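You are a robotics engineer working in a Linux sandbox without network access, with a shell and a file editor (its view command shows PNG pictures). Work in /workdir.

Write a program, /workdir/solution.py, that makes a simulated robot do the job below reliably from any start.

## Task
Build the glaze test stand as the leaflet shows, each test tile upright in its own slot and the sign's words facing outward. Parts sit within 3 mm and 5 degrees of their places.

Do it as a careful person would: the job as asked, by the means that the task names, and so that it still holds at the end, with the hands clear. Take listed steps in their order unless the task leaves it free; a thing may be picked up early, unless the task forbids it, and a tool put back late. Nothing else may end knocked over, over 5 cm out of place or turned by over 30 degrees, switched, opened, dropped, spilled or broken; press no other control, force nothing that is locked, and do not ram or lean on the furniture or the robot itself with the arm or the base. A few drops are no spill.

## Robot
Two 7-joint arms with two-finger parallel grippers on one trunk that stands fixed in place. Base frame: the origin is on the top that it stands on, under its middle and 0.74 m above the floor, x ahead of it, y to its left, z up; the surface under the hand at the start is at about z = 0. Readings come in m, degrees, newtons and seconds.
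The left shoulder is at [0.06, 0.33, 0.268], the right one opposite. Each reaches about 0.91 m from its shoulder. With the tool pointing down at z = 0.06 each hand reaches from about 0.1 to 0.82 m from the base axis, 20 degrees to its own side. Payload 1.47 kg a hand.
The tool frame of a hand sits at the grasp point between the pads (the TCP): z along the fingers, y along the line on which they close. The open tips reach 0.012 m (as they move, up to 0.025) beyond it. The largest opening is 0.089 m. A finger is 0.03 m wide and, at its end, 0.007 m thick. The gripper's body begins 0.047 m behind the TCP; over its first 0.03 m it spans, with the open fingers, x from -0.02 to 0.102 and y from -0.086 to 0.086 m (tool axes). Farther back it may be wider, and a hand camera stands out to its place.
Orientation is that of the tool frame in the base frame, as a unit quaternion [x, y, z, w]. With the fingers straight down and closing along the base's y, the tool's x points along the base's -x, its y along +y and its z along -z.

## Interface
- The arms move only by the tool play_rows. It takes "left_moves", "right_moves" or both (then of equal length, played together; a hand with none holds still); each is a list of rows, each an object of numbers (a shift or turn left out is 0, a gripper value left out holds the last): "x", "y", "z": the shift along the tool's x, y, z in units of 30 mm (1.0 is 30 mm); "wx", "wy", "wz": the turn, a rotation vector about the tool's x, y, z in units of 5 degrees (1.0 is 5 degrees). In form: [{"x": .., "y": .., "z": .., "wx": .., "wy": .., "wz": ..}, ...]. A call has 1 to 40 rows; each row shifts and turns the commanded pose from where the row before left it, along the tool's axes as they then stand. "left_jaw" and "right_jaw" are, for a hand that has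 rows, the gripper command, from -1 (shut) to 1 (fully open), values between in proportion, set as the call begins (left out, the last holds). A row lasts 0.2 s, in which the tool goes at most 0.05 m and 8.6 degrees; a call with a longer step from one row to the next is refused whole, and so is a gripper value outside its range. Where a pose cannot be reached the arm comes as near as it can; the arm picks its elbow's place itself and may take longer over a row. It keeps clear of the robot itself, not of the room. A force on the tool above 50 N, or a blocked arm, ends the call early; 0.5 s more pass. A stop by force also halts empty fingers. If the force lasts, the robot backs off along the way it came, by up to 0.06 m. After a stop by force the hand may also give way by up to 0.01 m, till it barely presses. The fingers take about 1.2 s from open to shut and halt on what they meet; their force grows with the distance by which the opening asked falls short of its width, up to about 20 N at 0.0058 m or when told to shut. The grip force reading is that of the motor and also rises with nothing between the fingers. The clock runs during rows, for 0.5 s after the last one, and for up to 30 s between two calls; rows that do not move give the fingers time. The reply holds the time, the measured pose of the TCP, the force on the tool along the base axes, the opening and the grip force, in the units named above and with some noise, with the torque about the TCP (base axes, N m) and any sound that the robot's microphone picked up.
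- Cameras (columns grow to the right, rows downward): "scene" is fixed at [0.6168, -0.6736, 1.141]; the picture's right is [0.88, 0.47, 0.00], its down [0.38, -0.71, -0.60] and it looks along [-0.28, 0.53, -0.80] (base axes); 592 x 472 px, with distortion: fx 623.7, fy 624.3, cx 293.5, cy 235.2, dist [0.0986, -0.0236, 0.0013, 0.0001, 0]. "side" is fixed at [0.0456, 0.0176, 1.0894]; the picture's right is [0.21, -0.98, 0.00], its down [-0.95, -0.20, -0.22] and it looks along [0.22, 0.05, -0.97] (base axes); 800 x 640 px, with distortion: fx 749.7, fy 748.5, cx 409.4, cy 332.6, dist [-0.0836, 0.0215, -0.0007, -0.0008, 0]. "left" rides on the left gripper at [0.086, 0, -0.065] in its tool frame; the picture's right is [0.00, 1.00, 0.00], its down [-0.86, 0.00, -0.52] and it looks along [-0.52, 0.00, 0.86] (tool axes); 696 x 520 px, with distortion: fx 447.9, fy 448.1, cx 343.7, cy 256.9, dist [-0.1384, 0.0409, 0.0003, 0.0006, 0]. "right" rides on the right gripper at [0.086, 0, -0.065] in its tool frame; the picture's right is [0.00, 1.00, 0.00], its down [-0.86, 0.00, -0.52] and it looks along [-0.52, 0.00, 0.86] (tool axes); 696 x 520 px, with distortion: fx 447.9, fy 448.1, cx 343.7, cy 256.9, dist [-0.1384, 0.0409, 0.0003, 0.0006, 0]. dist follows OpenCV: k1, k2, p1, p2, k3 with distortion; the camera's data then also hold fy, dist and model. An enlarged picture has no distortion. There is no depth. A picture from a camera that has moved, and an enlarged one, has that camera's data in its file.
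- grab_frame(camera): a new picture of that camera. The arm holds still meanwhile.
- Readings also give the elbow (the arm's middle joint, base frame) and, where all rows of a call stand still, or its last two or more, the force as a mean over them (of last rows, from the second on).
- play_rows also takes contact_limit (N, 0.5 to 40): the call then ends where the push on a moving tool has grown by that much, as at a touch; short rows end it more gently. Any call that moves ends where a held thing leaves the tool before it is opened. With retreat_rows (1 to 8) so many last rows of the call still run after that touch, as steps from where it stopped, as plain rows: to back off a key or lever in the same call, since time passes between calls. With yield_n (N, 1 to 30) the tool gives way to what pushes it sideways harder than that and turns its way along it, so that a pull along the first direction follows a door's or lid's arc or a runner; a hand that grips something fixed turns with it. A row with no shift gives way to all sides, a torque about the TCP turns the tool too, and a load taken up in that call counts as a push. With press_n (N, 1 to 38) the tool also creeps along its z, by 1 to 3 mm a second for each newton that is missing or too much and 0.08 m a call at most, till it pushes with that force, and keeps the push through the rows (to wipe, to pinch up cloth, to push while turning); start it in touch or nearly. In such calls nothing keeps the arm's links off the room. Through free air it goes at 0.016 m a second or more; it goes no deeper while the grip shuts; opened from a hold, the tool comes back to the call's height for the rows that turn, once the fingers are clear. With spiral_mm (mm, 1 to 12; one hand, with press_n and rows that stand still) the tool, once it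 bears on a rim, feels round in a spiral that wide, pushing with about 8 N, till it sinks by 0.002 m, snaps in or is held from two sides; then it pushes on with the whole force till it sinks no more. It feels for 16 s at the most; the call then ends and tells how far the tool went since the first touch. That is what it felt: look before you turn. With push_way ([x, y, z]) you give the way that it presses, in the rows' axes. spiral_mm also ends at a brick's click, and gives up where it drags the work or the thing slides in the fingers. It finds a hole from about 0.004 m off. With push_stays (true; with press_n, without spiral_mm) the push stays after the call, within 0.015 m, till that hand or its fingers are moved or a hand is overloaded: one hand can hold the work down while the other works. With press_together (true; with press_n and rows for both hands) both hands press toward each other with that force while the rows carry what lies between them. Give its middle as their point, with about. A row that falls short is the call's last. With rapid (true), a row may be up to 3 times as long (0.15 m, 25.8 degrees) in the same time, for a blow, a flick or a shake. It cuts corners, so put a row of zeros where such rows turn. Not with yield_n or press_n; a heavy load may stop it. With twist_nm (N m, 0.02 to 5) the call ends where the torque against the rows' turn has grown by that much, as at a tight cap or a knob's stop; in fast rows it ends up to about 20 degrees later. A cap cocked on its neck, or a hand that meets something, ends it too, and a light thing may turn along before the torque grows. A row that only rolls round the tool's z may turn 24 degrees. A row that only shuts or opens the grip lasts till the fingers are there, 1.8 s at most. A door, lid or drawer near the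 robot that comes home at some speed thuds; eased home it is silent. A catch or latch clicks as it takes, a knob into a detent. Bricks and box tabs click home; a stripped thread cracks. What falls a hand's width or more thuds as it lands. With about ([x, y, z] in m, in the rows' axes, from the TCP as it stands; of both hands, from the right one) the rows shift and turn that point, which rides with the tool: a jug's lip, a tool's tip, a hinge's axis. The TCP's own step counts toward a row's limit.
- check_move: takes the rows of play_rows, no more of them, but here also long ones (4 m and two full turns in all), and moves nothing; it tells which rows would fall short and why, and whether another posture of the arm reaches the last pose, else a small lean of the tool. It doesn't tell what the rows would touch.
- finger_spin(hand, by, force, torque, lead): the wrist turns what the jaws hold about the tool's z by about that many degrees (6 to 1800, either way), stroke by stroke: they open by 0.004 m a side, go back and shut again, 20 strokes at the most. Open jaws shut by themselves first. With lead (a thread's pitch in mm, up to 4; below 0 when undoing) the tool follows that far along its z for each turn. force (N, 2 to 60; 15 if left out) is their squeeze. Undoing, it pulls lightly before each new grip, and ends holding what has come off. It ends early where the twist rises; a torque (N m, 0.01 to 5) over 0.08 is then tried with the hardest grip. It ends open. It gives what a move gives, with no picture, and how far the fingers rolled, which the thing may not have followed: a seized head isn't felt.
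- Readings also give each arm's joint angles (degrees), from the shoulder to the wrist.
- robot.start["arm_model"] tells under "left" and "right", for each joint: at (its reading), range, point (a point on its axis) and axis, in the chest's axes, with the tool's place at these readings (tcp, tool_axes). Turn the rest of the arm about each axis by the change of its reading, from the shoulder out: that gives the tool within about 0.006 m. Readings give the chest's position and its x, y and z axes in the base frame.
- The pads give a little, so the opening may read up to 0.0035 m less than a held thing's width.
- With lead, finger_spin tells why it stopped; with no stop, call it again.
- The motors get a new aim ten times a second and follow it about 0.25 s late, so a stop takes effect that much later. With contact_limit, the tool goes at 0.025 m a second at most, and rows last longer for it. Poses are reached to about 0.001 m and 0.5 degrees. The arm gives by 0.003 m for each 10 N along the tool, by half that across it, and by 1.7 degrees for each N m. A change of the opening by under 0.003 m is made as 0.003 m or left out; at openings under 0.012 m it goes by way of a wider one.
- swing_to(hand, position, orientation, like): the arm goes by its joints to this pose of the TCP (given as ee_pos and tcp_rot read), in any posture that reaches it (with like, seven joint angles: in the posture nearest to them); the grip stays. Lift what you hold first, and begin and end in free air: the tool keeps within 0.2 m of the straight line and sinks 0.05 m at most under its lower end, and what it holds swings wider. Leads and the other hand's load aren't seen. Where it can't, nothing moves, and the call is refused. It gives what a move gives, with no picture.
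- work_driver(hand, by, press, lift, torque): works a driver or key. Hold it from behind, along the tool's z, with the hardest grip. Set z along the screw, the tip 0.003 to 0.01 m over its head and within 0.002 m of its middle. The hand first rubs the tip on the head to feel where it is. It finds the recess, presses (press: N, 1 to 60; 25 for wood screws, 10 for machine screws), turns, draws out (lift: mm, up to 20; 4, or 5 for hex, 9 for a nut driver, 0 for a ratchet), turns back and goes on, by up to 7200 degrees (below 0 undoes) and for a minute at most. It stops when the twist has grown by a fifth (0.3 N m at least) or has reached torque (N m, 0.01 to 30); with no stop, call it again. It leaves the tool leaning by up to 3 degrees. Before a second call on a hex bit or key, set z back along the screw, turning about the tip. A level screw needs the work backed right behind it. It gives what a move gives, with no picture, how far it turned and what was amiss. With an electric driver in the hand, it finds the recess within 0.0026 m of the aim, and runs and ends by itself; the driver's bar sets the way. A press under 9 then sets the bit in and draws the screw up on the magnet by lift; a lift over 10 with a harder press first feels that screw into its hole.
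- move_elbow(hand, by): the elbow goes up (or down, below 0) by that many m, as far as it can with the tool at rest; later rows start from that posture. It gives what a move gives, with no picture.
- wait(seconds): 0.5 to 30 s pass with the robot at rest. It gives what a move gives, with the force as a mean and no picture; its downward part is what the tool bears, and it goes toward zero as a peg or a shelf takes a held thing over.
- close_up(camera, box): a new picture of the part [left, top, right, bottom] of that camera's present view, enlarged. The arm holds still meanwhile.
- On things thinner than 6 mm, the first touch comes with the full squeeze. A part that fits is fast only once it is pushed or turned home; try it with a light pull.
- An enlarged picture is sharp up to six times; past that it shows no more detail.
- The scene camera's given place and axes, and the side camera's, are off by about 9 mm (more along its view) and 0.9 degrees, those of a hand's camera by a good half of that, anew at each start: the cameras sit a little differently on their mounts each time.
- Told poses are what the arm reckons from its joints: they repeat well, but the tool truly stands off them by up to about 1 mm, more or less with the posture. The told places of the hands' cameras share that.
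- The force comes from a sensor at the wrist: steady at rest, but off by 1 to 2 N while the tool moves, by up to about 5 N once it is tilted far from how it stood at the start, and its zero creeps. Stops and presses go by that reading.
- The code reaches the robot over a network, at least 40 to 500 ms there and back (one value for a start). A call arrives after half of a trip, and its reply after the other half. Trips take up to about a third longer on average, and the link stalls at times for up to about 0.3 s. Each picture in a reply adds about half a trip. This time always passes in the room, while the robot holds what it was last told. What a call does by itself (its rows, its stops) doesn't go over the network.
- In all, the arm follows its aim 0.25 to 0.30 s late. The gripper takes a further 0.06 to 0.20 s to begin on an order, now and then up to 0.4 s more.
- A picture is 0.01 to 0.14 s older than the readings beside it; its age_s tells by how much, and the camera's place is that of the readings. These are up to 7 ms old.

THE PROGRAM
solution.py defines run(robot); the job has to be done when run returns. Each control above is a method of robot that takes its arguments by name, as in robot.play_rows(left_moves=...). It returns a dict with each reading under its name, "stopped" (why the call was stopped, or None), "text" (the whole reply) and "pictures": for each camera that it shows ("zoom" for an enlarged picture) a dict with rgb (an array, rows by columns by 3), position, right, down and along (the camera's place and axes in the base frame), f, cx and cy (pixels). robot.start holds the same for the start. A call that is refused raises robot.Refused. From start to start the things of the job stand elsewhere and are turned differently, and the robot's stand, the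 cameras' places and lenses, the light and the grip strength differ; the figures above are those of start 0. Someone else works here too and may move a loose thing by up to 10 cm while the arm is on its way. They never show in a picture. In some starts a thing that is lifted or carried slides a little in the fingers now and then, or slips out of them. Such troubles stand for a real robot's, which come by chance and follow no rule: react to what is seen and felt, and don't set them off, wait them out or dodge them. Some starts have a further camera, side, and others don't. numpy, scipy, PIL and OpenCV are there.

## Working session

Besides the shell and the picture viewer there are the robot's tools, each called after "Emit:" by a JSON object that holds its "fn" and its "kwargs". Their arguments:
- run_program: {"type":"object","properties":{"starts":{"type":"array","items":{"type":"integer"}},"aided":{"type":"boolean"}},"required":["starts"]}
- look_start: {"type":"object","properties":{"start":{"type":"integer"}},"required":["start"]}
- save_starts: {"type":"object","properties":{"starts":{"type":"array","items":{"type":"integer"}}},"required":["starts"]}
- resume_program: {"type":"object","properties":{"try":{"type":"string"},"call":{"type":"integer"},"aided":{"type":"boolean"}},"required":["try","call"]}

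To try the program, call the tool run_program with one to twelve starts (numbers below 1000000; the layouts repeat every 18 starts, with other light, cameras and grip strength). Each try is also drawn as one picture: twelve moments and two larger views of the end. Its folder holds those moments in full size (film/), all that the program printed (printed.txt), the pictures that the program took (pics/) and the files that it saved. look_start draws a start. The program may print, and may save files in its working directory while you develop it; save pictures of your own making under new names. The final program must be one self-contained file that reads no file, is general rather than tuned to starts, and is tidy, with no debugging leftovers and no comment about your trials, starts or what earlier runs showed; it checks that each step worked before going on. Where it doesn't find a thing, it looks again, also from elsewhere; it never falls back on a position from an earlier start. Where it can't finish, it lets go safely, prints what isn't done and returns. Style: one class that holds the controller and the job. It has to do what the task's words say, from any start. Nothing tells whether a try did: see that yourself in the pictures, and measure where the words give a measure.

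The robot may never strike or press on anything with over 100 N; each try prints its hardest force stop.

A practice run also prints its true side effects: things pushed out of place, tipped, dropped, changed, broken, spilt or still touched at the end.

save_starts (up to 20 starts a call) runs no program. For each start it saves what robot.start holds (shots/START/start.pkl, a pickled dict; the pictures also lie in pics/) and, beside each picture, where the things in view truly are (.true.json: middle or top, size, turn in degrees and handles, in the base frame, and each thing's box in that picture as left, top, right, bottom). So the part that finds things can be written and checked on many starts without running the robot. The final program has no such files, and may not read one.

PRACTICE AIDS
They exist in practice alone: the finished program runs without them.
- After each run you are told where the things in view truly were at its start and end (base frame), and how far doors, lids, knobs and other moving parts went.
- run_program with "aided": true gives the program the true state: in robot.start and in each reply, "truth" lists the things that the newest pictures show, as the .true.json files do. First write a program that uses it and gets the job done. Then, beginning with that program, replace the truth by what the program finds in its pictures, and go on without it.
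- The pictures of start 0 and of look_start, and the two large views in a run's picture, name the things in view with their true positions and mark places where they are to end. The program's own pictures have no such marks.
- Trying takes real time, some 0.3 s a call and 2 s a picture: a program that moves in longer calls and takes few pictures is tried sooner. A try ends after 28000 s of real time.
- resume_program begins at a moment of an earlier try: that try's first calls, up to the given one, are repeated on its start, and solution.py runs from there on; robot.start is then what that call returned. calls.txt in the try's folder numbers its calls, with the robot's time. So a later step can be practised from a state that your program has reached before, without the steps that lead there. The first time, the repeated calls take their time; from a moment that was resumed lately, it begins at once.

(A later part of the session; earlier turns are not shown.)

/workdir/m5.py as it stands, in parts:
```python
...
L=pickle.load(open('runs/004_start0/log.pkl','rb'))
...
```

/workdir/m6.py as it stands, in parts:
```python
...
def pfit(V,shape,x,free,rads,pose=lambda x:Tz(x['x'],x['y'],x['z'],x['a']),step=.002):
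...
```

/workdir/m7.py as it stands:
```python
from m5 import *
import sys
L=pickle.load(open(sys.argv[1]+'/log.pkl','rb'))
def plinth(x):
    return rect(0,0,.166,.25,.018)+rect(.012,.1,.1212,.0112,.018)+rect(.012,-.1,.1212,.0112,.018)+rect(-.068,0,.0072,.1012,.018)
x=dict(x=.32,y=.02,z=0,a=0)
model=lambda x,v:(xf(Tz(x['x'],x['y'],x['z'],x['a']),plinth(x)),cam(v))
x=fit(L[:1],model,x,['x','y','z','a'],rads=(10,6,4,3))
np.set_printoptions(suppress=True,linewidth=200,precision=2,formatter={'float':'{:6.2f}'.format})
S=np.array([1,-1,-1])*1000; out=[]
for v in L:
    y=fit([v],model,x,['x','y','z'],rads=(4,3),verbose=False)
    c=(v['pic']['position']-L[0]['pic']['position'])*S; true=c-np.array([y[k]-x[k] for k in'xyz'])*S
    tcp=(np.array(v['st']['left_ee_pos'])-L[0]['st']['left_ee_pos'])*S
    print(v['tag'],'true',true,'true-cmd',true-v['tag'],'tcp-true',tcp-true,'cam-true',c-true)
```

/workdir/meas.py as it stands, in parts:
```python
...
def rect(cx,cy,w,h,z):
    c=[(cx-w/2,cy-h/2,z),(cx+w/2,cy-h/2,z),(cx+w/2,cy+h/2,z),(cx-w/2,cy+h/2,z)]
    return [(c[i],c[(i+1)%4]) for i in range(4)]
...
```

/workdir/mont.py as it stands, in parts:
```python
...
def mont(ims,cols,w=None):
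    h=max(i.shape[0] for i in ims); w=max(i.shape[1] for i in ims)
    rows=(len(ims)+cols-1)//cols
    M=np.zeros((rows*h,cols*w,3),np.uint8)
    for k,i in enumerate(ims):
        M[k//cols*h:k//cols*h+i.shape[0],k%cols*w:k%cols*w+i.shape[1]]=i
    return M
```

```bash
cd /workdir; d=$(ls -d runs/* | tail -1); python3 m7.py $d
```

```text
med res [0.16]
[  0.00   0.00   0.00] true [  0.04   0.01  -0.07] true-cmd [  0.04   0.01  -0.07] tcp-true [ -0.04  -0.01   0.07] cam-true [ -0.04  -0.01   0.07]
[  0.25   0.00   0.00] true [  0.07   0.03  -0.14] true-cmd [ -0.18   0.03  -0.14] tcp-true [  0.03  -0.03   0.14] cam-true [ -0.07  -0.03   0.14]
[  0.50   0.00   0.00] true [ -0.01   0.00  -0.01] true-cmd [ -0.51   0.00  -0.01] tcp-true [  0.11  -0.00   0.01] cam-true [  0.01   0.10   0.01]
[  0.75   0.00   0.00] true [  0.03   0.01  -0.08] true-cmd [ -0.72   0.01  -0.08] tcp-true [ -0.03  -0.01   0.08] cam-true [ -0.03   0.09   0.08]
[  1.00   0.00   0.00] true [  0.06   0.03  -0.12] true-cmd [ -0.94   0.03  -0.12] tcp-true [  0.04  -0.03   0.12] cam-true [ -0.06   0.07   0.12]
[  1.25   0.00   0.00] true [  2.24   1.12  -1.41] true-cmd [  0.99   1.12  -1.41] tcp-true [ -1.04  -0.82   1.51] cam-true [ -0.84  -0.72   1.41]
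[  1.50   0.00   0.00] true [  1.82   0.80  -0.75] true-cmd [  0.32   0.80  -0.75] tcp-true [ -0.62  -0.50   0.85] cam-true [ -0.42  -0.40   0.75]
[  1.75   0.00   0.00] true [  2.09   1.01  -1.19] true-cmd [  0.34   1.01  -1.19] tcp-true [ -0.89  -0.71   1.29] cam-true [ -0.69  -0.61   1.19]
[  2.00   0.00   0.00] true [  1.95   0.90  -0.93] true-cmd [ -0.05   0.90  -0.93] tcp-true [ -0.75  -0.60   1.03] cam-true [ -0.55  -0.50   0.93]
[  2.25   0.00   0.00] true [  2.19   1.07  -1.34] true-cmd [ -0.06   1.07  -1.34] tcp-true [ -0.99  -0.77   1.44] cam-true [ -0.79  -0.67   1.34]
[  2.50   0.00   0.00] true [  2.85   0.26  -0.74] true-cmd [  0.35   0.26  -0.74] tcp-true [ -0.95  -0.26   0.84] cam-true [ -0.55  -0.26   0.74]
[  2.75   0.00   0.00] true [  2.87   0.29  -0.84] true-cmd [  0.12   0.29  -0.84] tcp-true [ -0.97  -0.29   0.94] cam-true [ -0.57  -0.29   0.74]
[  3.00   0.00   0.00] true [  2.75   0.20  -0.64] true-cmd [ -0.25   0.20  -0.64] tcp-true [ -0.85  -0.20   0.74] cam-true [ -0.45  -0.20   0.64]
[  3.25   0.00   0.00] true [  2.94   0.33  -0.93] true-cmd [ -0.31   0.33  -0.93] tcp-true [ -1.04  -0.33   1.03] cam-true [ -0.64  -0.33   0.83]
[  3.50   0.00   0.00] true [  3.12   0.45  -1.19] true-cmd [ -0.38   0.45  -1.19] tcp-true [ -1.22  -0.45   1.29] cam-true [ -0.82  -0.45   1.19]
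[  3.75   0.00   0.00] true [  2.83   0.26  -0.78] true-cmd [ -0.92   0.26  -0.78] tcp-true [ -0.93  -0.26   0.88] cam-true [ -0.53  -0.26   0.68]
[  4.00   0.00   0.00] true [  3.60   0.34   0.15] true-cmd [ -0.40   0.34   0.15] tcp-true [ -0.20   0.06  -0.15] cam-true [  0.20  -0.14   0.05]
[  4.25   0.00   0.00] true [  3.62   0.34   0.14] true-cmd [ -0.63   0.34   0.14] tcp-true [ -0.22   0.06  -0.04] cam-true [  0.18  -0.14   0.06]
[  4.50   0.00   0.00] true [  3.61   0.33   0.16] true-cmd [ -0.89   0.33   0.16] tcp-true [ -0.21   0.07  -0.06] cam-true [  0.19  -0.13   0.04]
[  4.75   0.00   0.00] true [  3.65   0.35   0.11] true-cmd [ -1.10   0.35   0.11] tcp-true [ -0.25   0.05  -0.01] cam-true [  0.15  -0.15   0.09]
[  4.75   0.00   0.30] true [  3.61   0.33   0.17] true-cmd [ -1.14   0.33  -0.13] tcp-true [ -0.21   0.07  -0.07] cam-true [  0.19  -0.13   0.03]
[  4.75   0.00   0.60] true [  3.60   0.32   0.17] true-cmd [ -1.15   0.32  -0.43] tcp-true [ -0.20   0.08  -0.07] cam-true [  0.20  -0.12   0.03]
[  4.75   0.00   0.90] true [  3.62   0.33   0.15] true-cmd [ -1.13   0.33  -0.75] tcp-true [ -0.22   0.07  -0.05] cam-true [  0.18  -0.13   0.05]
[  4.75   0.00   1.20] true [  3.70   0.44   1.00] true-cmd [ -1.05   0.44  -0.20] tcp-true [ -0.20  -0.24   0.20] cam-true [  0.00  -0.14   0.30]
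[  4.75   0.00   1.50] true [  3.66   0.42   1.05] true-cmd [ -1.09   0.42  -0.45] tcp-true [ -0.06  -0.12   0.05] cam-true [  0.14  -0.12   0.25]
[  4.75   0.00   1.80] true [  3.71   0.45   0.97] true-cmd [ -1.04   0.45  -0.83] tcp-true [ -0.11  -0.15   0.13] cam-true [  0.09  -0.15   0.23]
[  4.75   0.00   2.10] true [  3.72   0.45   0.95] true-cmd [ -1.03   0.45  -1.15] tcp-true [ -0.12  -0.15   0.15] cam-true [  0.08  -0.15   0.25]
[  4.75   0.00   2.40] true [  4.07   0.70   1.49] true-cmd [ -0.68   0.70  -0.91] tcp-true [ -0.47  -0.50   0.91] cam-true [ -0.27  -0.40   0.71]
[  4.75   0.00   2.70] true [  4.12   0.75   1.41] true-cmd [ -0.63   0.75  -1.29] tcp-true [ -0.42  -0.55   0.89] cam-true [ -0.32  -0.45   0.79]
[  4.75   0.00   3.00] true [  4.06   0.70   1.51] true-cmd [ -0.69   0.70  -1.49] tcp-true [ -0.36  -0.50   0.79] cam-true [ -0.26  -0.40   0.69]
[ -0.95  -0.81   1.26] true [ -1.41  -0.31   0.57] true-cmd [ -0.46   0.49  -0.69] tcp-true [ -0.29  -0.39   0.73] cam-true [ -0.09  -0.09   0.53]
[ -1.63   0.40   0.91] true [ -2.08   1.11   0.38] true-cmd [ -0.45   0.71  -0.53] tcp-true [ -0.52  -0.41   0.62] cam-true [ -0.22  -0.21   0.62]
[ -1.25  -1.78  -0.90] true [ -2.37  -1.45  -1.08] true-cmd [ -1.12   0.33  -0.18] tcp-true [ -0.23  -0.25   0.28] cam-true [  0.07  -0.05   0.28]
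[  0.63   0.25  -1.40] true [ -0.15   0.42  -2.57] true-cmd [ -0.78   0.17  -1.17] tcp-true [ -0.55  -0.52   0.77] cam-true [ -0.25  -0.42   0.47]
[ -0.27   0.68  -0.31] true [ -0.84   1.16  -1.40] true-cmd [ -0.57   0.48  -1.09] tcp-true [ -0.46  -0.46   0.70] cam-true [ -0.16  -0.46   0.70]
[  0.53   1.87   0.73] true [ -0.28   2.18   0.41] true-cmd [ -0.81   0.31  -0.32] tcp-true [ -0.32  -0.28   0.29] cam-true [ -0.12  -0.18   0.29]
[ -0.43  -1.25  -0.62] true [ -1.45  -1.01  -1.26] true-cmd [ -1.01   0.24  -0.64] tcp-true [ -0.45  -0.29   0.56] cam-true [ -0.05  -0.19   0.66]
[  0.04   1.56   1.10] true [ -0.79   2.09   0.02] true-cmd [ -0.84   0.52  -1.08] tcp-true [ -0.51  -0.29   0.78] cam-true [ -0.21  -0.29   0.68]
[ -0.73   1.70  -0.12] true [ -0.74   2.09  -1.08] true-cmd [ -0.01   0.39  -0.96] tcp-true [ -0.56  -0.49   0.78] cam-true [ -0.26  -0.49   0.88]
[  0.78  -1.57  -1.58] true [  0.43  -0.93  -2.92] true-cmd [ -0.35   0.64  -1.34] tcp-true [ -0.83  -0.67   1.42] cam-true [ -0.63  -0.47   1.22]
[ -1.19   1.54   0.72] true [ -1.63   2.15  -0.32] true-cmd [ -0.44   0.62  -1.04] tcp-true [ -0.47  -0.65   0.92] cam-true [ -0.27  -0.35   0.62]
[  1.40   0.58  -0.37] true [  0.38   0.73  -1.43] true-cmd [ -1.02   0.15  -1.05] tcp-true [ -0.58  -0.33   0.63] cam-true [ -0.28  -0.33   0.53]
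[  0.07   0.37   1.45] true [ -1.25   0.42   1.42] true-cmd [ -1.31   0.05  -0.03] tcp-true [ -0.25  -0.12   0.08] cam-true [  0.25  -0.02   0.18]
[ -0.25   1.57   0.45] true [ -1.02   2.29  -0.85] true-cmd [ -0.77   0.73  -1.30] tcp-true [ -0.78  -0.39   0.95] cam-true [ -0.58  -0.39   0.75]
[  1.32  -0.01   0.77] true [ -0.07  -0.06   0.11] true-cmd [ -1.39  -0.05  -0.66] tcp-true [ -0.23  -0.24   0.19] cam-true [ -0.13  -0.04   0.09]
[  1.00   1.00   5.00] true [  0.72   1.23   4.48] true-cmd [ -0.28   0.23  -0.52] tcp-true [ -0.32  -0.23   0.42] cam-true [ -0.02  -0.23   0.32]
[  0.00   0.00   0.00] true [  0.15   0.44  -1.30] true-cmd [  0.15   0.44  -1.30] tcp-true [ -0.65  -0.64   1.20] cam-true [ -0.45  -0.44   1.10]
[  1.00   1.00   0.00] true [  0.04   0.92  -0.17] true-cmd [ -0.96  -0.08  -0.17] tcp-true [ -0.24  -0.12   0.17] cam-true [  0.06  -0.12   0.17]
[  0.00   0.00   5.00] true [ -0.43  -0.17   3.99] true-cmd [ -0.43  -0.17  -1.01] tcp-true [ -0.47  -0.23   0.61] cam-true [ -0.47  -0.33   0.71]
[  1.00   1.00   0.00] true [  0.03   1.36  -0.07] true-cmd [ -0.97   0.36  -0.07] tcp-true [ -0.03   0.04  -0.03] cam-true [ -0.03  -0.06   0.07]
[  0.00   0.00   0.00] true [ -0.09   0.52  -0.90] true-cmd [ -0.09   0.52  -0.90] tcp-true [ -0.71  -0.42   0.80] cam-true [ -0.31  -0.52   0.90]
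[  1.00   1.00   5.00] true [  0.39   1.36   3.50] true-cmd [ -0.61   0.36  -1.50] tcp-true [ -0.79  -0.46   0.90] cam-true [ -0.89  -0.46   0.90]
[  0.00   0.00   0.00] true [ -0.17   0.33  -0.97] true-cmd [ -0.17   0.33  -0.97] tcp-true [ -0.73  -0.63   0.97] cam-true [ -0.43  -0.63   0.87]
[  1.00   1.00   0.00] true [ -0.16   0.97  -0.06] true-cmd [ -1.16  -0.03  -0.06] tcp-true [ -0.24   0.03   0.16] cam-true [ -0.04  -0.07   0.16]
[  0.00   0.00   5.00] true [ -0.80  -0.04   4.30] true-cmd [ -0.80  -0.04  -0.70] tcp-true [ -0.40  -0.26   0.40] cam-true [  0.10  -0.16   0.00]
[  1.00   1.00   0.00] true [  0.09   1.43  -0.74] true-cmd [ -0.91   0.43  -0.74] tcp-true [ -0.39  -0.33   0.34] cam-true [  0.01  -0.23   0.24]
[  0.00   0.00   0.00] true [ -0.30   0.43  -1.04] true-cmd [ -0.30   0.43  -1.04] tcp-true [ -0.60  -0.53   0.54] cam-true [ -0.30  -0.23   0.64]
[  1.00   1.00   5.00] true [  0.55   1.78   3.41] true-cmd [ -0.45   0.78  -1.59] tcp-true [ -0.65  -0.48   0.79] cam-true [ -0.35  -0.48   0.69]
[  0.00   0.00   0.00] true [ -0.40   0.28  -1.12] true-cmd [ -0.40   0.28  -1.12] tcp-true [ -0.80  -0.08   0.72] cam-true [ -0.20  -0.08   0.72]
[  1.00   1.00   0.00] true [  0.09   1.31  -1.19] true-cmd [ -0.91   0.31  -1.19] tcp-true [ -0.59  -0.41   0.79] cam-true [ -0.09  -0.41   0.59]
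```

```bash
cd /workdir; cat > m9.py <<'E'
from m6 import *
def setter(x):
    E=rect(0,0,.14,.176,.015);B=[]
    for i in(-1,0,1):
        for j in(-1,0,1):
            cx,cy=i*x['px'],j*x['py']
            E+=rect(cx,cy,x['w'],x['l'],.015); B.append(((cx-.004,cy-.017,.006),(cx+.004,cy+.017,.061)))
            for s in(-1,1):
                E+=[((cx+s*.004,cy-.016,x['g']),(cx+s*.004,cy+.016,x['g']))]
                for t in(-1,1): E+=[((cx+s*x['fx'],cy+t*x['fy'],.0155),(cx+s*x['fx'],cy+t*x['fy'],.020))]
    return E,B
x=dict(x=.385,y=-.23,z=0,a=np.radians(25),px=.052,py=.058,w=.0095,l=.0355,g=.022,fx=.004,fy=.017)
V=[L[k] for k in(35,37,39,36,38,40)]
x,_=pfit(V,setter,x,['x','y','a','px'],(4,),step=.004)
x,im1=pfit(V,setter,x,['x','y','a','px','py','w','l','g','fx','fy'],(4,3),step=.003)
def block(x):
    E=rect(0,0,.17,.116,.015)+rect(x['gx'],x['gy'],x['gl'],x['gw'],.015)+rect(x['gx'],-x['gy'],x['gl'],x['gw'],.015)+rect(x['sx'],0,x['sw'],x['sl'],.015)
    B=[((x['sx']-.003,-.05,.006),(x['sx']+.003,.05,.042))]
    E+=rect(x['sx'],0,.006,.1,.042)
    for s in(-1,1):
        for i,h in enumerate((.032,.062,.092)): B.append(((.015-.06+.04*i,s*.028-.005,.006),(.075,s*.028+.005,h)))
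    return E,B
x=dict(x=.319,y=.231,z=0,a=np.radians(-8.15),gx=.015,gy=.028,gl=.1212,gw=.0112,sx=-.071,sw=.0072,sl=.1012)
V=[L[k] for k in(14,16,17,19,21,23,25,26)]
x,_=pfit(V,block,x,['x','y','a'],(5,),step=.004)
x,im2=pfit(V,block,x,['x','y','a','gx','gy','gl','gw','sx','sw','sl'],(4,3),step=.004)
cv2.imwrite('v/a.png',mont([im1[3],im1[5],im2[1],im2[7]],2))
E
time python3 m9.py
```

```text
med res [0.22, 0.3, 0.28, 0.58, 1.3, 0.96]
{'x': 384.72, 'y': -230.63, 'a': 435.78, 'px': 51.99}
med res [0.12, 0.12, 0.12, 0.15, 0.29, 0.12]
{'x': 384.92, 'y': -230.63, 'a': 435.79, 'px': 52.02, 'py': 58.05, 'w': 10.23, 'l': 36.35, 'g': 23.1, 'fx': 4.19, 'fy': 17.17}
med res [0.58, 0.4, 0.6, 0.42, 0.3, 0.52, 0.44, 0.7]
{'x': 319.54, 'y': 230.81, 'a': -142.63}
med res [0.17, 0.15, 0.26, 0.16, 0.24, 0.09, 0.11, 0.31]
{'x': 319.44, 'y': 230.63, 'a': -142.54, 'gx': 14.95, 'gy': 28.04, 'gl': 122.34, 'gw': 11.88, 'sx': -71.07, 'sw': 7.86, 'sl': 102.28}
real	0m43.187s
user	0m46.168s
sys	0m0.286s
```

View /workdir/v/a.png

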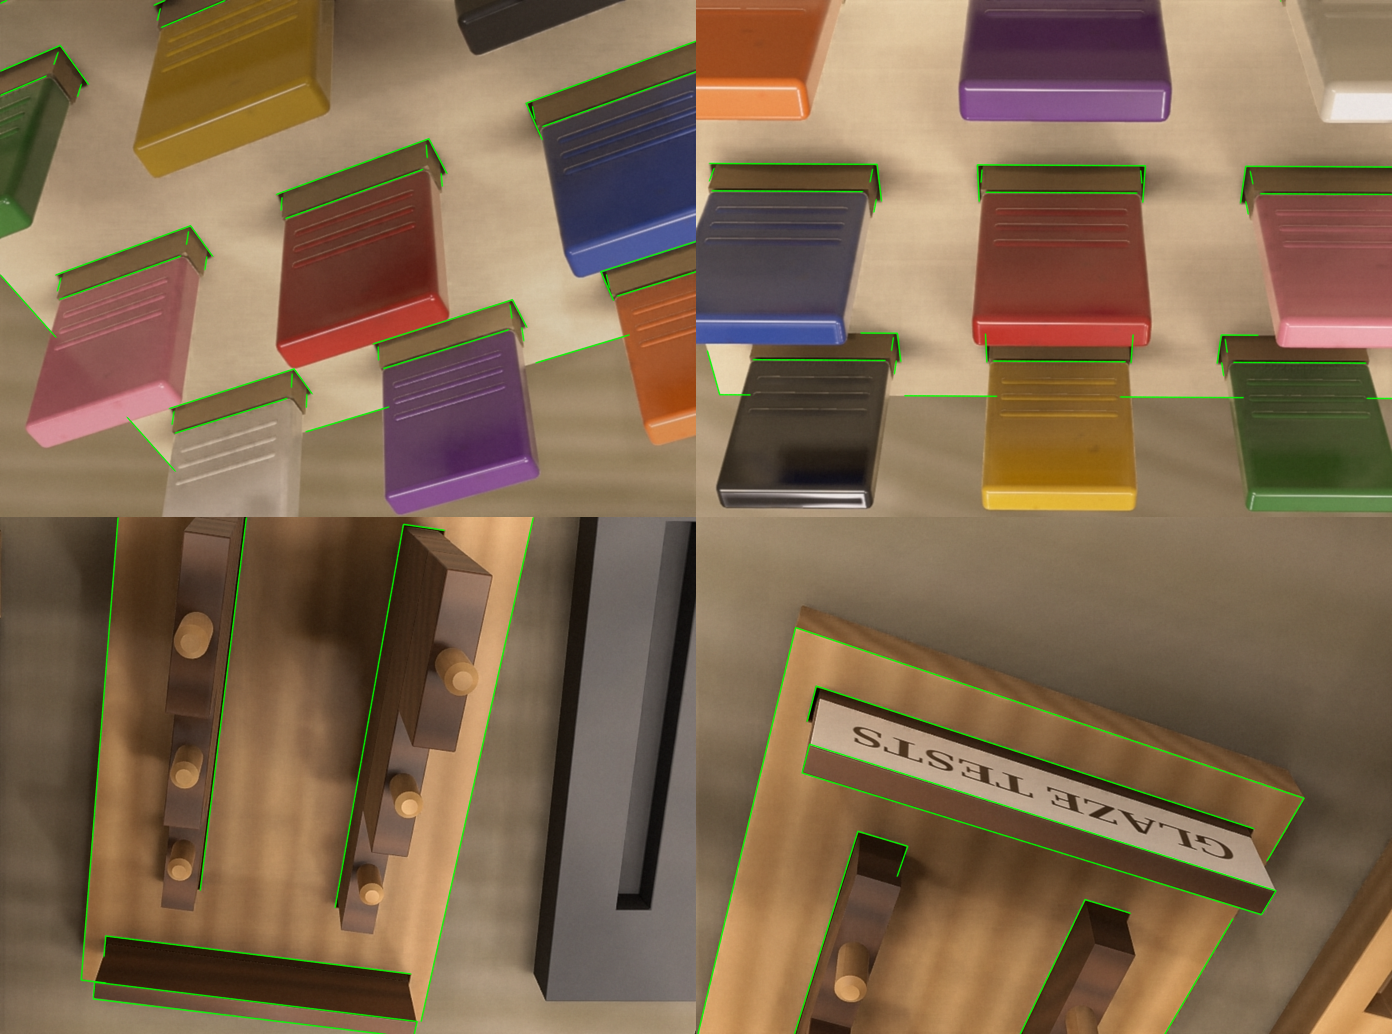

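```bash
cd /workdir; ls; ls runs; cat explore_base.py; cat mont.py; cat meas.py
```

```text
cal0.pkl
explore_base.py
m1.py
m2.py
m3.py
m4.py
m5.py
m6.py
m7.py
m8.py
m9.py
meas.py
mont.py
pics
runs
shots
solution.py
start0
v
002_start0
003_start0
004_start0
005_start0
006_start0
006_start1
006_start18
007_start0
import numpy as np, pickle, cv2
from scipy.spatial.transform import Rotation as Ro
DOWN=np.diag([-1.,1,-1])
def Rz(d): return Ro.from_euler('z',d,degrees=True).as_matrix()
def Ry(d): return Ro.from_euler('y',d,degrees=True).as_matrix()
def Rx(d): return Ro.from_euler('x',d,degrees=True).as_matrix()
class C:
    def __init__(s,robot):
        s.r=robot; s.st=robot.start; s.log=[]
    def pose(s,h): return np.array(s.st[h+'_ee_pos']),Ro.from_quat(s.st[h+'_tcp_rot']).as_matrix()
    def go(s,h,p,R,jaw=None):
        p0,R0=s.pose(h); p=np.array(p,float)
        rv=Ro.from_matrix(R0.T@R).as_rotvec()
        n=int(max(1,np.ceil(np.linalg.norm(p-p0)/0.035),np.ceil(np.degrees(np.linalg.norm(rv))/7)))
        rows=[]; Rk=R0
        for k in range(n):
            d=Rk.T@(p-p0)/n/0.03; w=np.degrees(rv)/n/5
            rows.append(dict(x=d[0],y=d[1],z=d[2],wx=w[0],wy=w[1],wz=w[2])); Rk=Rk@Ro.from_rotvec(rv/n).as_matrix()
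        rows=[{k:float(v) for k,v in r.items()} for r in rows]+[{}]*2
        kw={h+'_moves':rows}
        if jaw is not None: kw[h+'_jaw']=jaw
        s.st=s.r.play_rows(**kw)
        p1,R1=s.pose(h)
        print(h,p.round(4),((p1-p)*1000).round(1),np.degrees(Ro.from_matrix(R.T@R1).as_rotvec()).round(2),s.st['stopped'],s.st[h+'_joint angles'],s.st[h+'_opening'],s.st['time_s'])
    def pic(s,h,tag,box=None):
        r=s.r.grab_frame(camera=h) if box is None else s.r.close_up(camera=h,box=box)
        p=r['pictures'][h if box is None else 'zoom']
        s.log.append(dict(tag=tag,hand=h,pic=p,st={k:v for k,v in s.st.items() if k not in('pictures','truth')},keys=list(r.keys())))
        if h in('left','right'):
            q,R=s.pose(h)
            if 0: print('  cam',(R.T@(p['position']-q)*1000).round(2),(R.T@p['along']).round(4),(R.T@p['right']).round(4))
    def view(s,h,tag,tgt,dist,yaw,tilt=0):
        R=Rz(yaw)@Ry(tilt)@DOWN
        cam=np.array(tgt)-dist*R@np.array([-.517,0,.856])
        s.go(h,cam-R@np.array([.086,0,-.065]),R)
        s.pic(h,tag,[0,0,696,520])

    def zoom(s,h,tag,P,half):
        p=[l for l in s.log if l['hand']==h][-1]['pic']
        d=np.array(P)-p['position']; x,y=d@p['right']/(d@p['along']),d@p['down']/(d@p['along'])
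        g=1-.1384*(x*x+y*y)+.0409*(x*x+y*y)**2
        u,v=343.7+447.9*x*g,256.9+448*y*g; r=447.9*half/(d@p['along'])
        s.pic(h,tag,[int(max(0,u-r)),int(max(0,v-r*.75)),int(min(696,u+r)),int(min(520,v+r*.75))])
import cv2,numpy as np,glob,os,sys
def mont(ims,cols,w=None):
    h=max(i.shape[0] for i in ims); w=max(i.shape[1] for i in ims)
    rows=(len(ims)+cols-1)//cols
    M=np.zeros((rows*h,cols*w,3),np.uint8)
    for k,i in enumerate(ims):
        M[k//cols*h:k//cols*h+i.shape[0],k%cols*w:k%cols*w+i.shape[1]]=i
    return M
import numpy as np, cv2, pickle
from scipy.spatial.transform import Rotation as Ro
from scipy.optimize import least_squares
from scipy.ndimage import map_coordinates
def T(p=(0,0,0),R=None):
    M=np.eye(4); M[:3,3]=p
    if R is not None: M[:3,:3]=R
    return M
def Tv(v): return T(v[:3],Ro.from_rotvec(v[3:6]).as_matrix())
def Tz(x,y,z,a): return T((x,y,z),Ro.from_euler('z',a).as_matrix())
def camT(p):
    R=np.stack([p['right'],p['down'],p['along']],1); U,_,V=np.linalg.svd(R)
    return T(p['position'],U@V)
def proj(p,C,P):
    q=(P-C[:3,3])@C[:3,:3]; x=q[:,0]/q[:,2]; y=q[:,1]/q[:,2]
    if 'dist' in p:
        k1,k2,p1,p2,_=p['dist']; r=x*x+y*y; g=1+k1*r+k2*r*r
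        x,y=x*g+2*p1*x*y+p2*(r+2*x*x),y*g+p1*(r+2*y*y)+2*p2*x*y
    return np.stack([p['cx']+p['f']*x,p['cy']+p.get('fy',p['f'])*y],1)
def rect(cx,cy,w,h,z):
    c=[(cx-w/2,cy-h/2,z),(cx+w/2,cy-h/2,z),(cx+w/2,cy+h/2,z),(cx-w/2,cy+h/2,z)]
    return [(c[i],c[(i+1)%4]) for i in range(4)]
def circ(cx,cy,r,z,n=12):
    a=np.arange(n+1)*2*np.pi/n; r=r/np.cos(np.pi/n)
    c=[(cx+r*np.cos(t),cy+r*np.sin(t),z) for t in a]
    return [(c[i],c[i+1]) for i in range(n)]
def samp(E,ns):
    P=[];D=[]
    for (a,b),n in zip(E,ns):
        a=np.array(a);b=np.array(b); t=(np.arange(n)+1)/(n+1)
        P.append(a+t[:,None]*(b-a)); D.append(np.tile((b-a)/np.linalg.norm(b-a),(n,1)))
    return np.vstack(P),np.vstack(D)
def search(img,uv,n,rad,sig=None):
    s=np.arange(-rad-1,rad+1.01,.5); t=np.stack([-n[:,1],n[:,0]],1)
    prof=0
    for o in(-2,-1,0,1,2):
        q=uv[:,None]+s[None,:,None]*n[:,None]+o*t[:,None]
        prof=prof+cv2.remap(img,q[...,0].astype('f4'),q[...,1].astype('f4'),cv2.INTER_CUBIC,borderMode=cv2.BORDER_REPLICATE)/5
    g=np.linalg.norm(prof[:,2:]-prof[:,:-2],axis=2); s=s[1:-1]
    w=g*np.exp(-.5*(s/(sig or rad))**2)*((g>=np.roll(g,1,1))&(g>=np.roll(g,-1,1))); w[:,0]=w[:,-1]=0
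    k=w.argmax(1).clip(1,len(s)-2); i=np.arange(len(k))
    a,b,c=g[i,k-1],g[i,k],g[i,k+1]
    return s[k]+.5*np.clip(.5*(a-c)/(a-2*b+c-1e-9),-1,1),b
def draw(p,C,E,scale=1,col=(0,255,0),im=None):
    if im is None: im=cv2.resize(p['rgb'][...,::-1],None,fx=scale,fy=scale,interpolation=cv2.INTER_CUBIC)
    for a,b in E:
        q=(proj(p,C,np.linspace(a,b,8))+.5)*scale-.5
        cv2.polylines(im,[(q*16).astype(np.int32)],False,col,1,cv2.LINE_AA,4)
    return im
def xf(M,E): return [(M[:3,:3]@a+M[:3,3],M[:3,:3]@b+M[:3,3]) for a,b in E]
def fit(views,model,x0,free,rads=(12,8,5,3,2,2),step=0.004,camf=None,verbose=True):
    """model(x,view)->(edges world, camera)"""
    x=dict(x0)
    ims=[cv2.GaussianBlur(v['pic']['rgb'].astype('f4'),(0,0),.7) for v in views]
    for rad in rads:
        obs=[]
        for v,im in zip(views,ims):
            E,C=model(x,v); ns=[max(1,int(np.linalg.norm(np.subtract(a,b))/step)) for a,b in E]
            P,D=samp(E,ns); uv=proj(v['pic'],C,P); t=proj(v['pic'],C,P+1e-4*D)-uv; t/=np.linalg.norm(t,axis=1)[:,None]
            n=np.stack([t[:,1],-t[:,0]],1); o,g=search(im,uv,n,rad)
            ok=(g>2)&(uv[:,0]>3)&(uv[:,1]>3)&(uv[:,0]<im.shape[1]-3)&(uv[:,1]<im.shape[0]-3)
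            obs.append((ns,uv+o[:,None]*n,n,ok))
        def res(z,split=False):
            y=dict(x); y.update(zip(free,z)); r=[]
            for v,(ns,q,n,ok) in zip(views,obs):
                E,C=model(y,v); P,_=samp(E,ns); r.append(((proj(v['pic'],C,P)-q)*n).sum(1)[ok])
            return r if split else np.concatenate(r)
        s=least_squares(res,[x[k] for k in free],loss='cauchy',f_scale=rad/6,x_scale=1e-3,max_nfev=12)
        x.update(zip(free,s.x))
    if verbose: print('med res',[round(float(np.median(abs(r))),2) for r in res(s.x,True)])
    return x
```

```bash
cd /workdir; ls shots/0 shots/0/pics; python3 -c "
import json,pickle
t=json.load(open('shots/0/pics/000_scene.true.json'))
print(json.dumps(t)[:5000])
s=pickle.load(open('shots/0/start.pkl','rb'))
print(s.keys())
print(json.dumps(s['arm_model']))
"
```

```text
shots/0:
pics
start.pkl

shots/0/pics:
000_left.json
000_left.png
000_left.true.json
000_right.json
000_right.png
000_right.true.json
000_scene.json
000_scene.png
000_scene.true.json
000_side.json
000_side.png
000_side.true.json
{"time_s": 0.0, "things": [{"name": "stepped side", "centre": [0.338, 0.257, 0.057], "size": [0.01, 0.12, 0.101], "yaw": -98.0, "tilt": 0, "foot_top_z": [0.006, 0.107], "box": [369, 166, 421, 200]}, {"name": "stepped side", "centre": [0.33, 0.201, 0.057], "size": [0.01, 0.12, 0.101], "yaw": -98.0, "tilt": 0, "foot_top_z": [0.006, 0.107], "box": [356, 182, 408, 215]}, {"name": "title sign", "centre": [0.249, 0.241, 0.024], "size": [0.1, 0.006, 0.036], "yaw": -98.0, "tilt": 0, "foot_top_z": [0.006, 0.042], "box": [343, 155, 369, 188]}, {"name": "slotted rail", "centre": [0.277, 0.343, 0.009], "size": [0.228, 0.028, 0.018], "yaw": -6.0, "tilt": 0, "foot_top_z": [0.0, 0.018], "box": [347, 129, 428, 181]}, {"name": "red test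 tile", "centre": [0.385, -0.23, 0.034], "size": [0.034, 0.008, 0.055], "yaw": -65.0, "tilt": 0, "foot_top_z": [0.006, 0.061], "box": [308, 348, 314, 377]}, {"name": "orange test tile", "centre": [0.408, -0.155, 0.034], "size": [0.034, 0.008, 0.055], "yaw": -65.0, "tilt": 0, "foot_top_z": [0.006, 0.061], "box": [337, 322, 342, 350]}, {"name": "yellow test tile", "centre": [0.338, -0.252, 0.034], "size": [0.034, 0.008, 0.055], "yaw": -65.0, "tilt": 0, "foot_top_z": [0.006, 0.061], "box": [280, 347, 286, 374]}, {"name": "slotted rail", "centre": [0.33, 0.4, 0.009], "size": [0.228, 0.028, 0.018], "yaw": 0.0, "tilt": 0, "foot_top_z": [0.0, 0.018], "box": [368, 124, 461, 170]}, {"name": "green test tile", "centre": [0.363, -0.305, 0.034], "size": [0.034, 0.008, 0.055], "yaw": -65.0, "tilt": 0, "foot_top_z": [0.006, 0.061], "box": [277, 377, 284, 405]}, {"name": "white test tile", "centre": [0.457, -0.26, 0.034], "size": [0.034, 0.008, 0.055], "yaw": -65.0, "tilt": 0, "foot_top_z": [0.006, 0.061], "box": [334, 380, 341, 408]}, {"name": "blue test tile", "centre": [0.361, -0.177, 0.034], "size": [0.034, 0.008, 0.055], "yaw": -65.0, "tilt": 0, "foot_top_z": [0.006, 0.061], "box": [309, 320, 315, 348]}, {"name": "slotted rail", "centre": [0.217, 0.502, 0.009], "size": [0.228, 0.028, 0.018], "yaw": -28.0, "tilt": 0, "foot_top_z": [0.0, 0.018], "box": [358, 77, 417, 138]}, {"name": "purple test tile", "centre": [0.433, -0.208, 0.034], "size": [0.034, 0.008, 0.055], "yaw": -65.0, "tilt": 0, "foot_top_z": [0.006, 0.061], "box": [336, 350, 342, 378]}, {"name": "pink test tile", "centre": [0.41, -0.282, 0.034], "size": [0.034, 0.008, 0.055], "yaw": -65.0, "tilt": 0, "foot_top_z": [0.006, 0.061], "box": [306, 378, 312, 407]}, {"name": "black test tile", "centre": [0.314, -0.199, 0.034],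 "size": [0.034, 0.008, 0.055], "yaw": -65.0, "tilt": 0, "foot_top_z": [0.006, 0.061], "box": [282, 319, 289, 346]}, {"name": "parts block", "centre": [0.319, 0.231, 0.008], "size": [0.116, 0.17, 0.015], "yaw": -98.0, "tilt": 0, "foot_top_z": [0.0, 0.015], "box": [345, 161, 426, 228]}]}
dict_keys(['stopped', 'text', 'time_s', 'left_ee_pos', 'left_tcp_rot', 'left_force', 'left_torque', 'left_opening', 'left_finger_force', 'left_joint angles', 'left_elbow', 'right_ee_pos', 'right_tcp_rot', 'right_force', 'right_torque', 'right_opening', 'right_finger_force', 'right_joint angles', 'right_elbow', 'chest position', 'chest axes', 'pictures', 'arm_model'])
{"left": {"at": [38.46, -16.12, -14.92, 128.31, -4.41, 67.32, -154.24], "range": [[-175.0, 175.0], [-116.0, 118.0], [-175.0, 175.0], [-3.0, 181.0], [-175.0, 175.0], [-95.0, 178.0], [-175.0, 175.0]], "point": [[0.06, 0.33, 0.0], [0.06, 0.33, 0.0], [-0.0037, 0.3806, 0.2815], [0.0429, 0.3609, 0.2956], [0.3568, 0.2156, 0.235], [0.3568, 0.2156, 0.235], [0.4253, 0.1825, 0.1381]], "axis": [[0.0, 0.0, -1.0], [0.622, 0.7831, 0.0], [0.2174, -0.1726, -0.9607], [0.4074, 0.9105, -0.0714], [-0.8308, 0.4019, 0.385], [0.4353, 0.9003, -0.0004], [-0.0003, 0.0007, 1.0]], "slides": [false, false, false, false, false, false, false], "tcp": [0.4253, 0.1824, -0.0117], "tool_axes": [[-1.0, 0.0008, -0.0003], [0.0008, 1.0, -0.0007], [0.0003, -0.0007, -1.0]]}, "right": {"at": [62.94, -30.73, -24.97, 123.56, -12.53, 84.88, -137.76], "range": [[-175.0, 175.0], [-116.0, 118.0], [-175.0, 175.0], [-3.0, 181.0], [-175.0, 175.0], [-95.0, 178.0], [-175.0, 175.0]], "point": [[0.06, -0.33, 0.0], [0.06, -0.33, 0.0], [-0.0081, -0.4633, 0.2519], [0.0302, -0.437, 0.2762], [0.299, -0.2155, 0.321], [0.299, -0.2155, 0.321], [0.3553, -0.1644, 0.224]], "axis": [[0.0, 0.0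, 1.0], [-0.8905, 0.455, 0.0], [-0.2324, -0.455, 0.8596], [-0.6421, 0.7356, 0.2157], [0.7372, 0.6697, -0.0892], [-0.6724, 0.7402, -0.0003], [0.0002, -0.0003, -1.0]], "slides": [false, false, false, false, false, false, false], "tcp": [0.3553, -0.1644, 0.0742], "tool_axes": [[-1.0, -0.0002, -0.0002], [-0.0002, 1.0, -0.0003], [0.0002, -0.0003, -1.0]]}}
```

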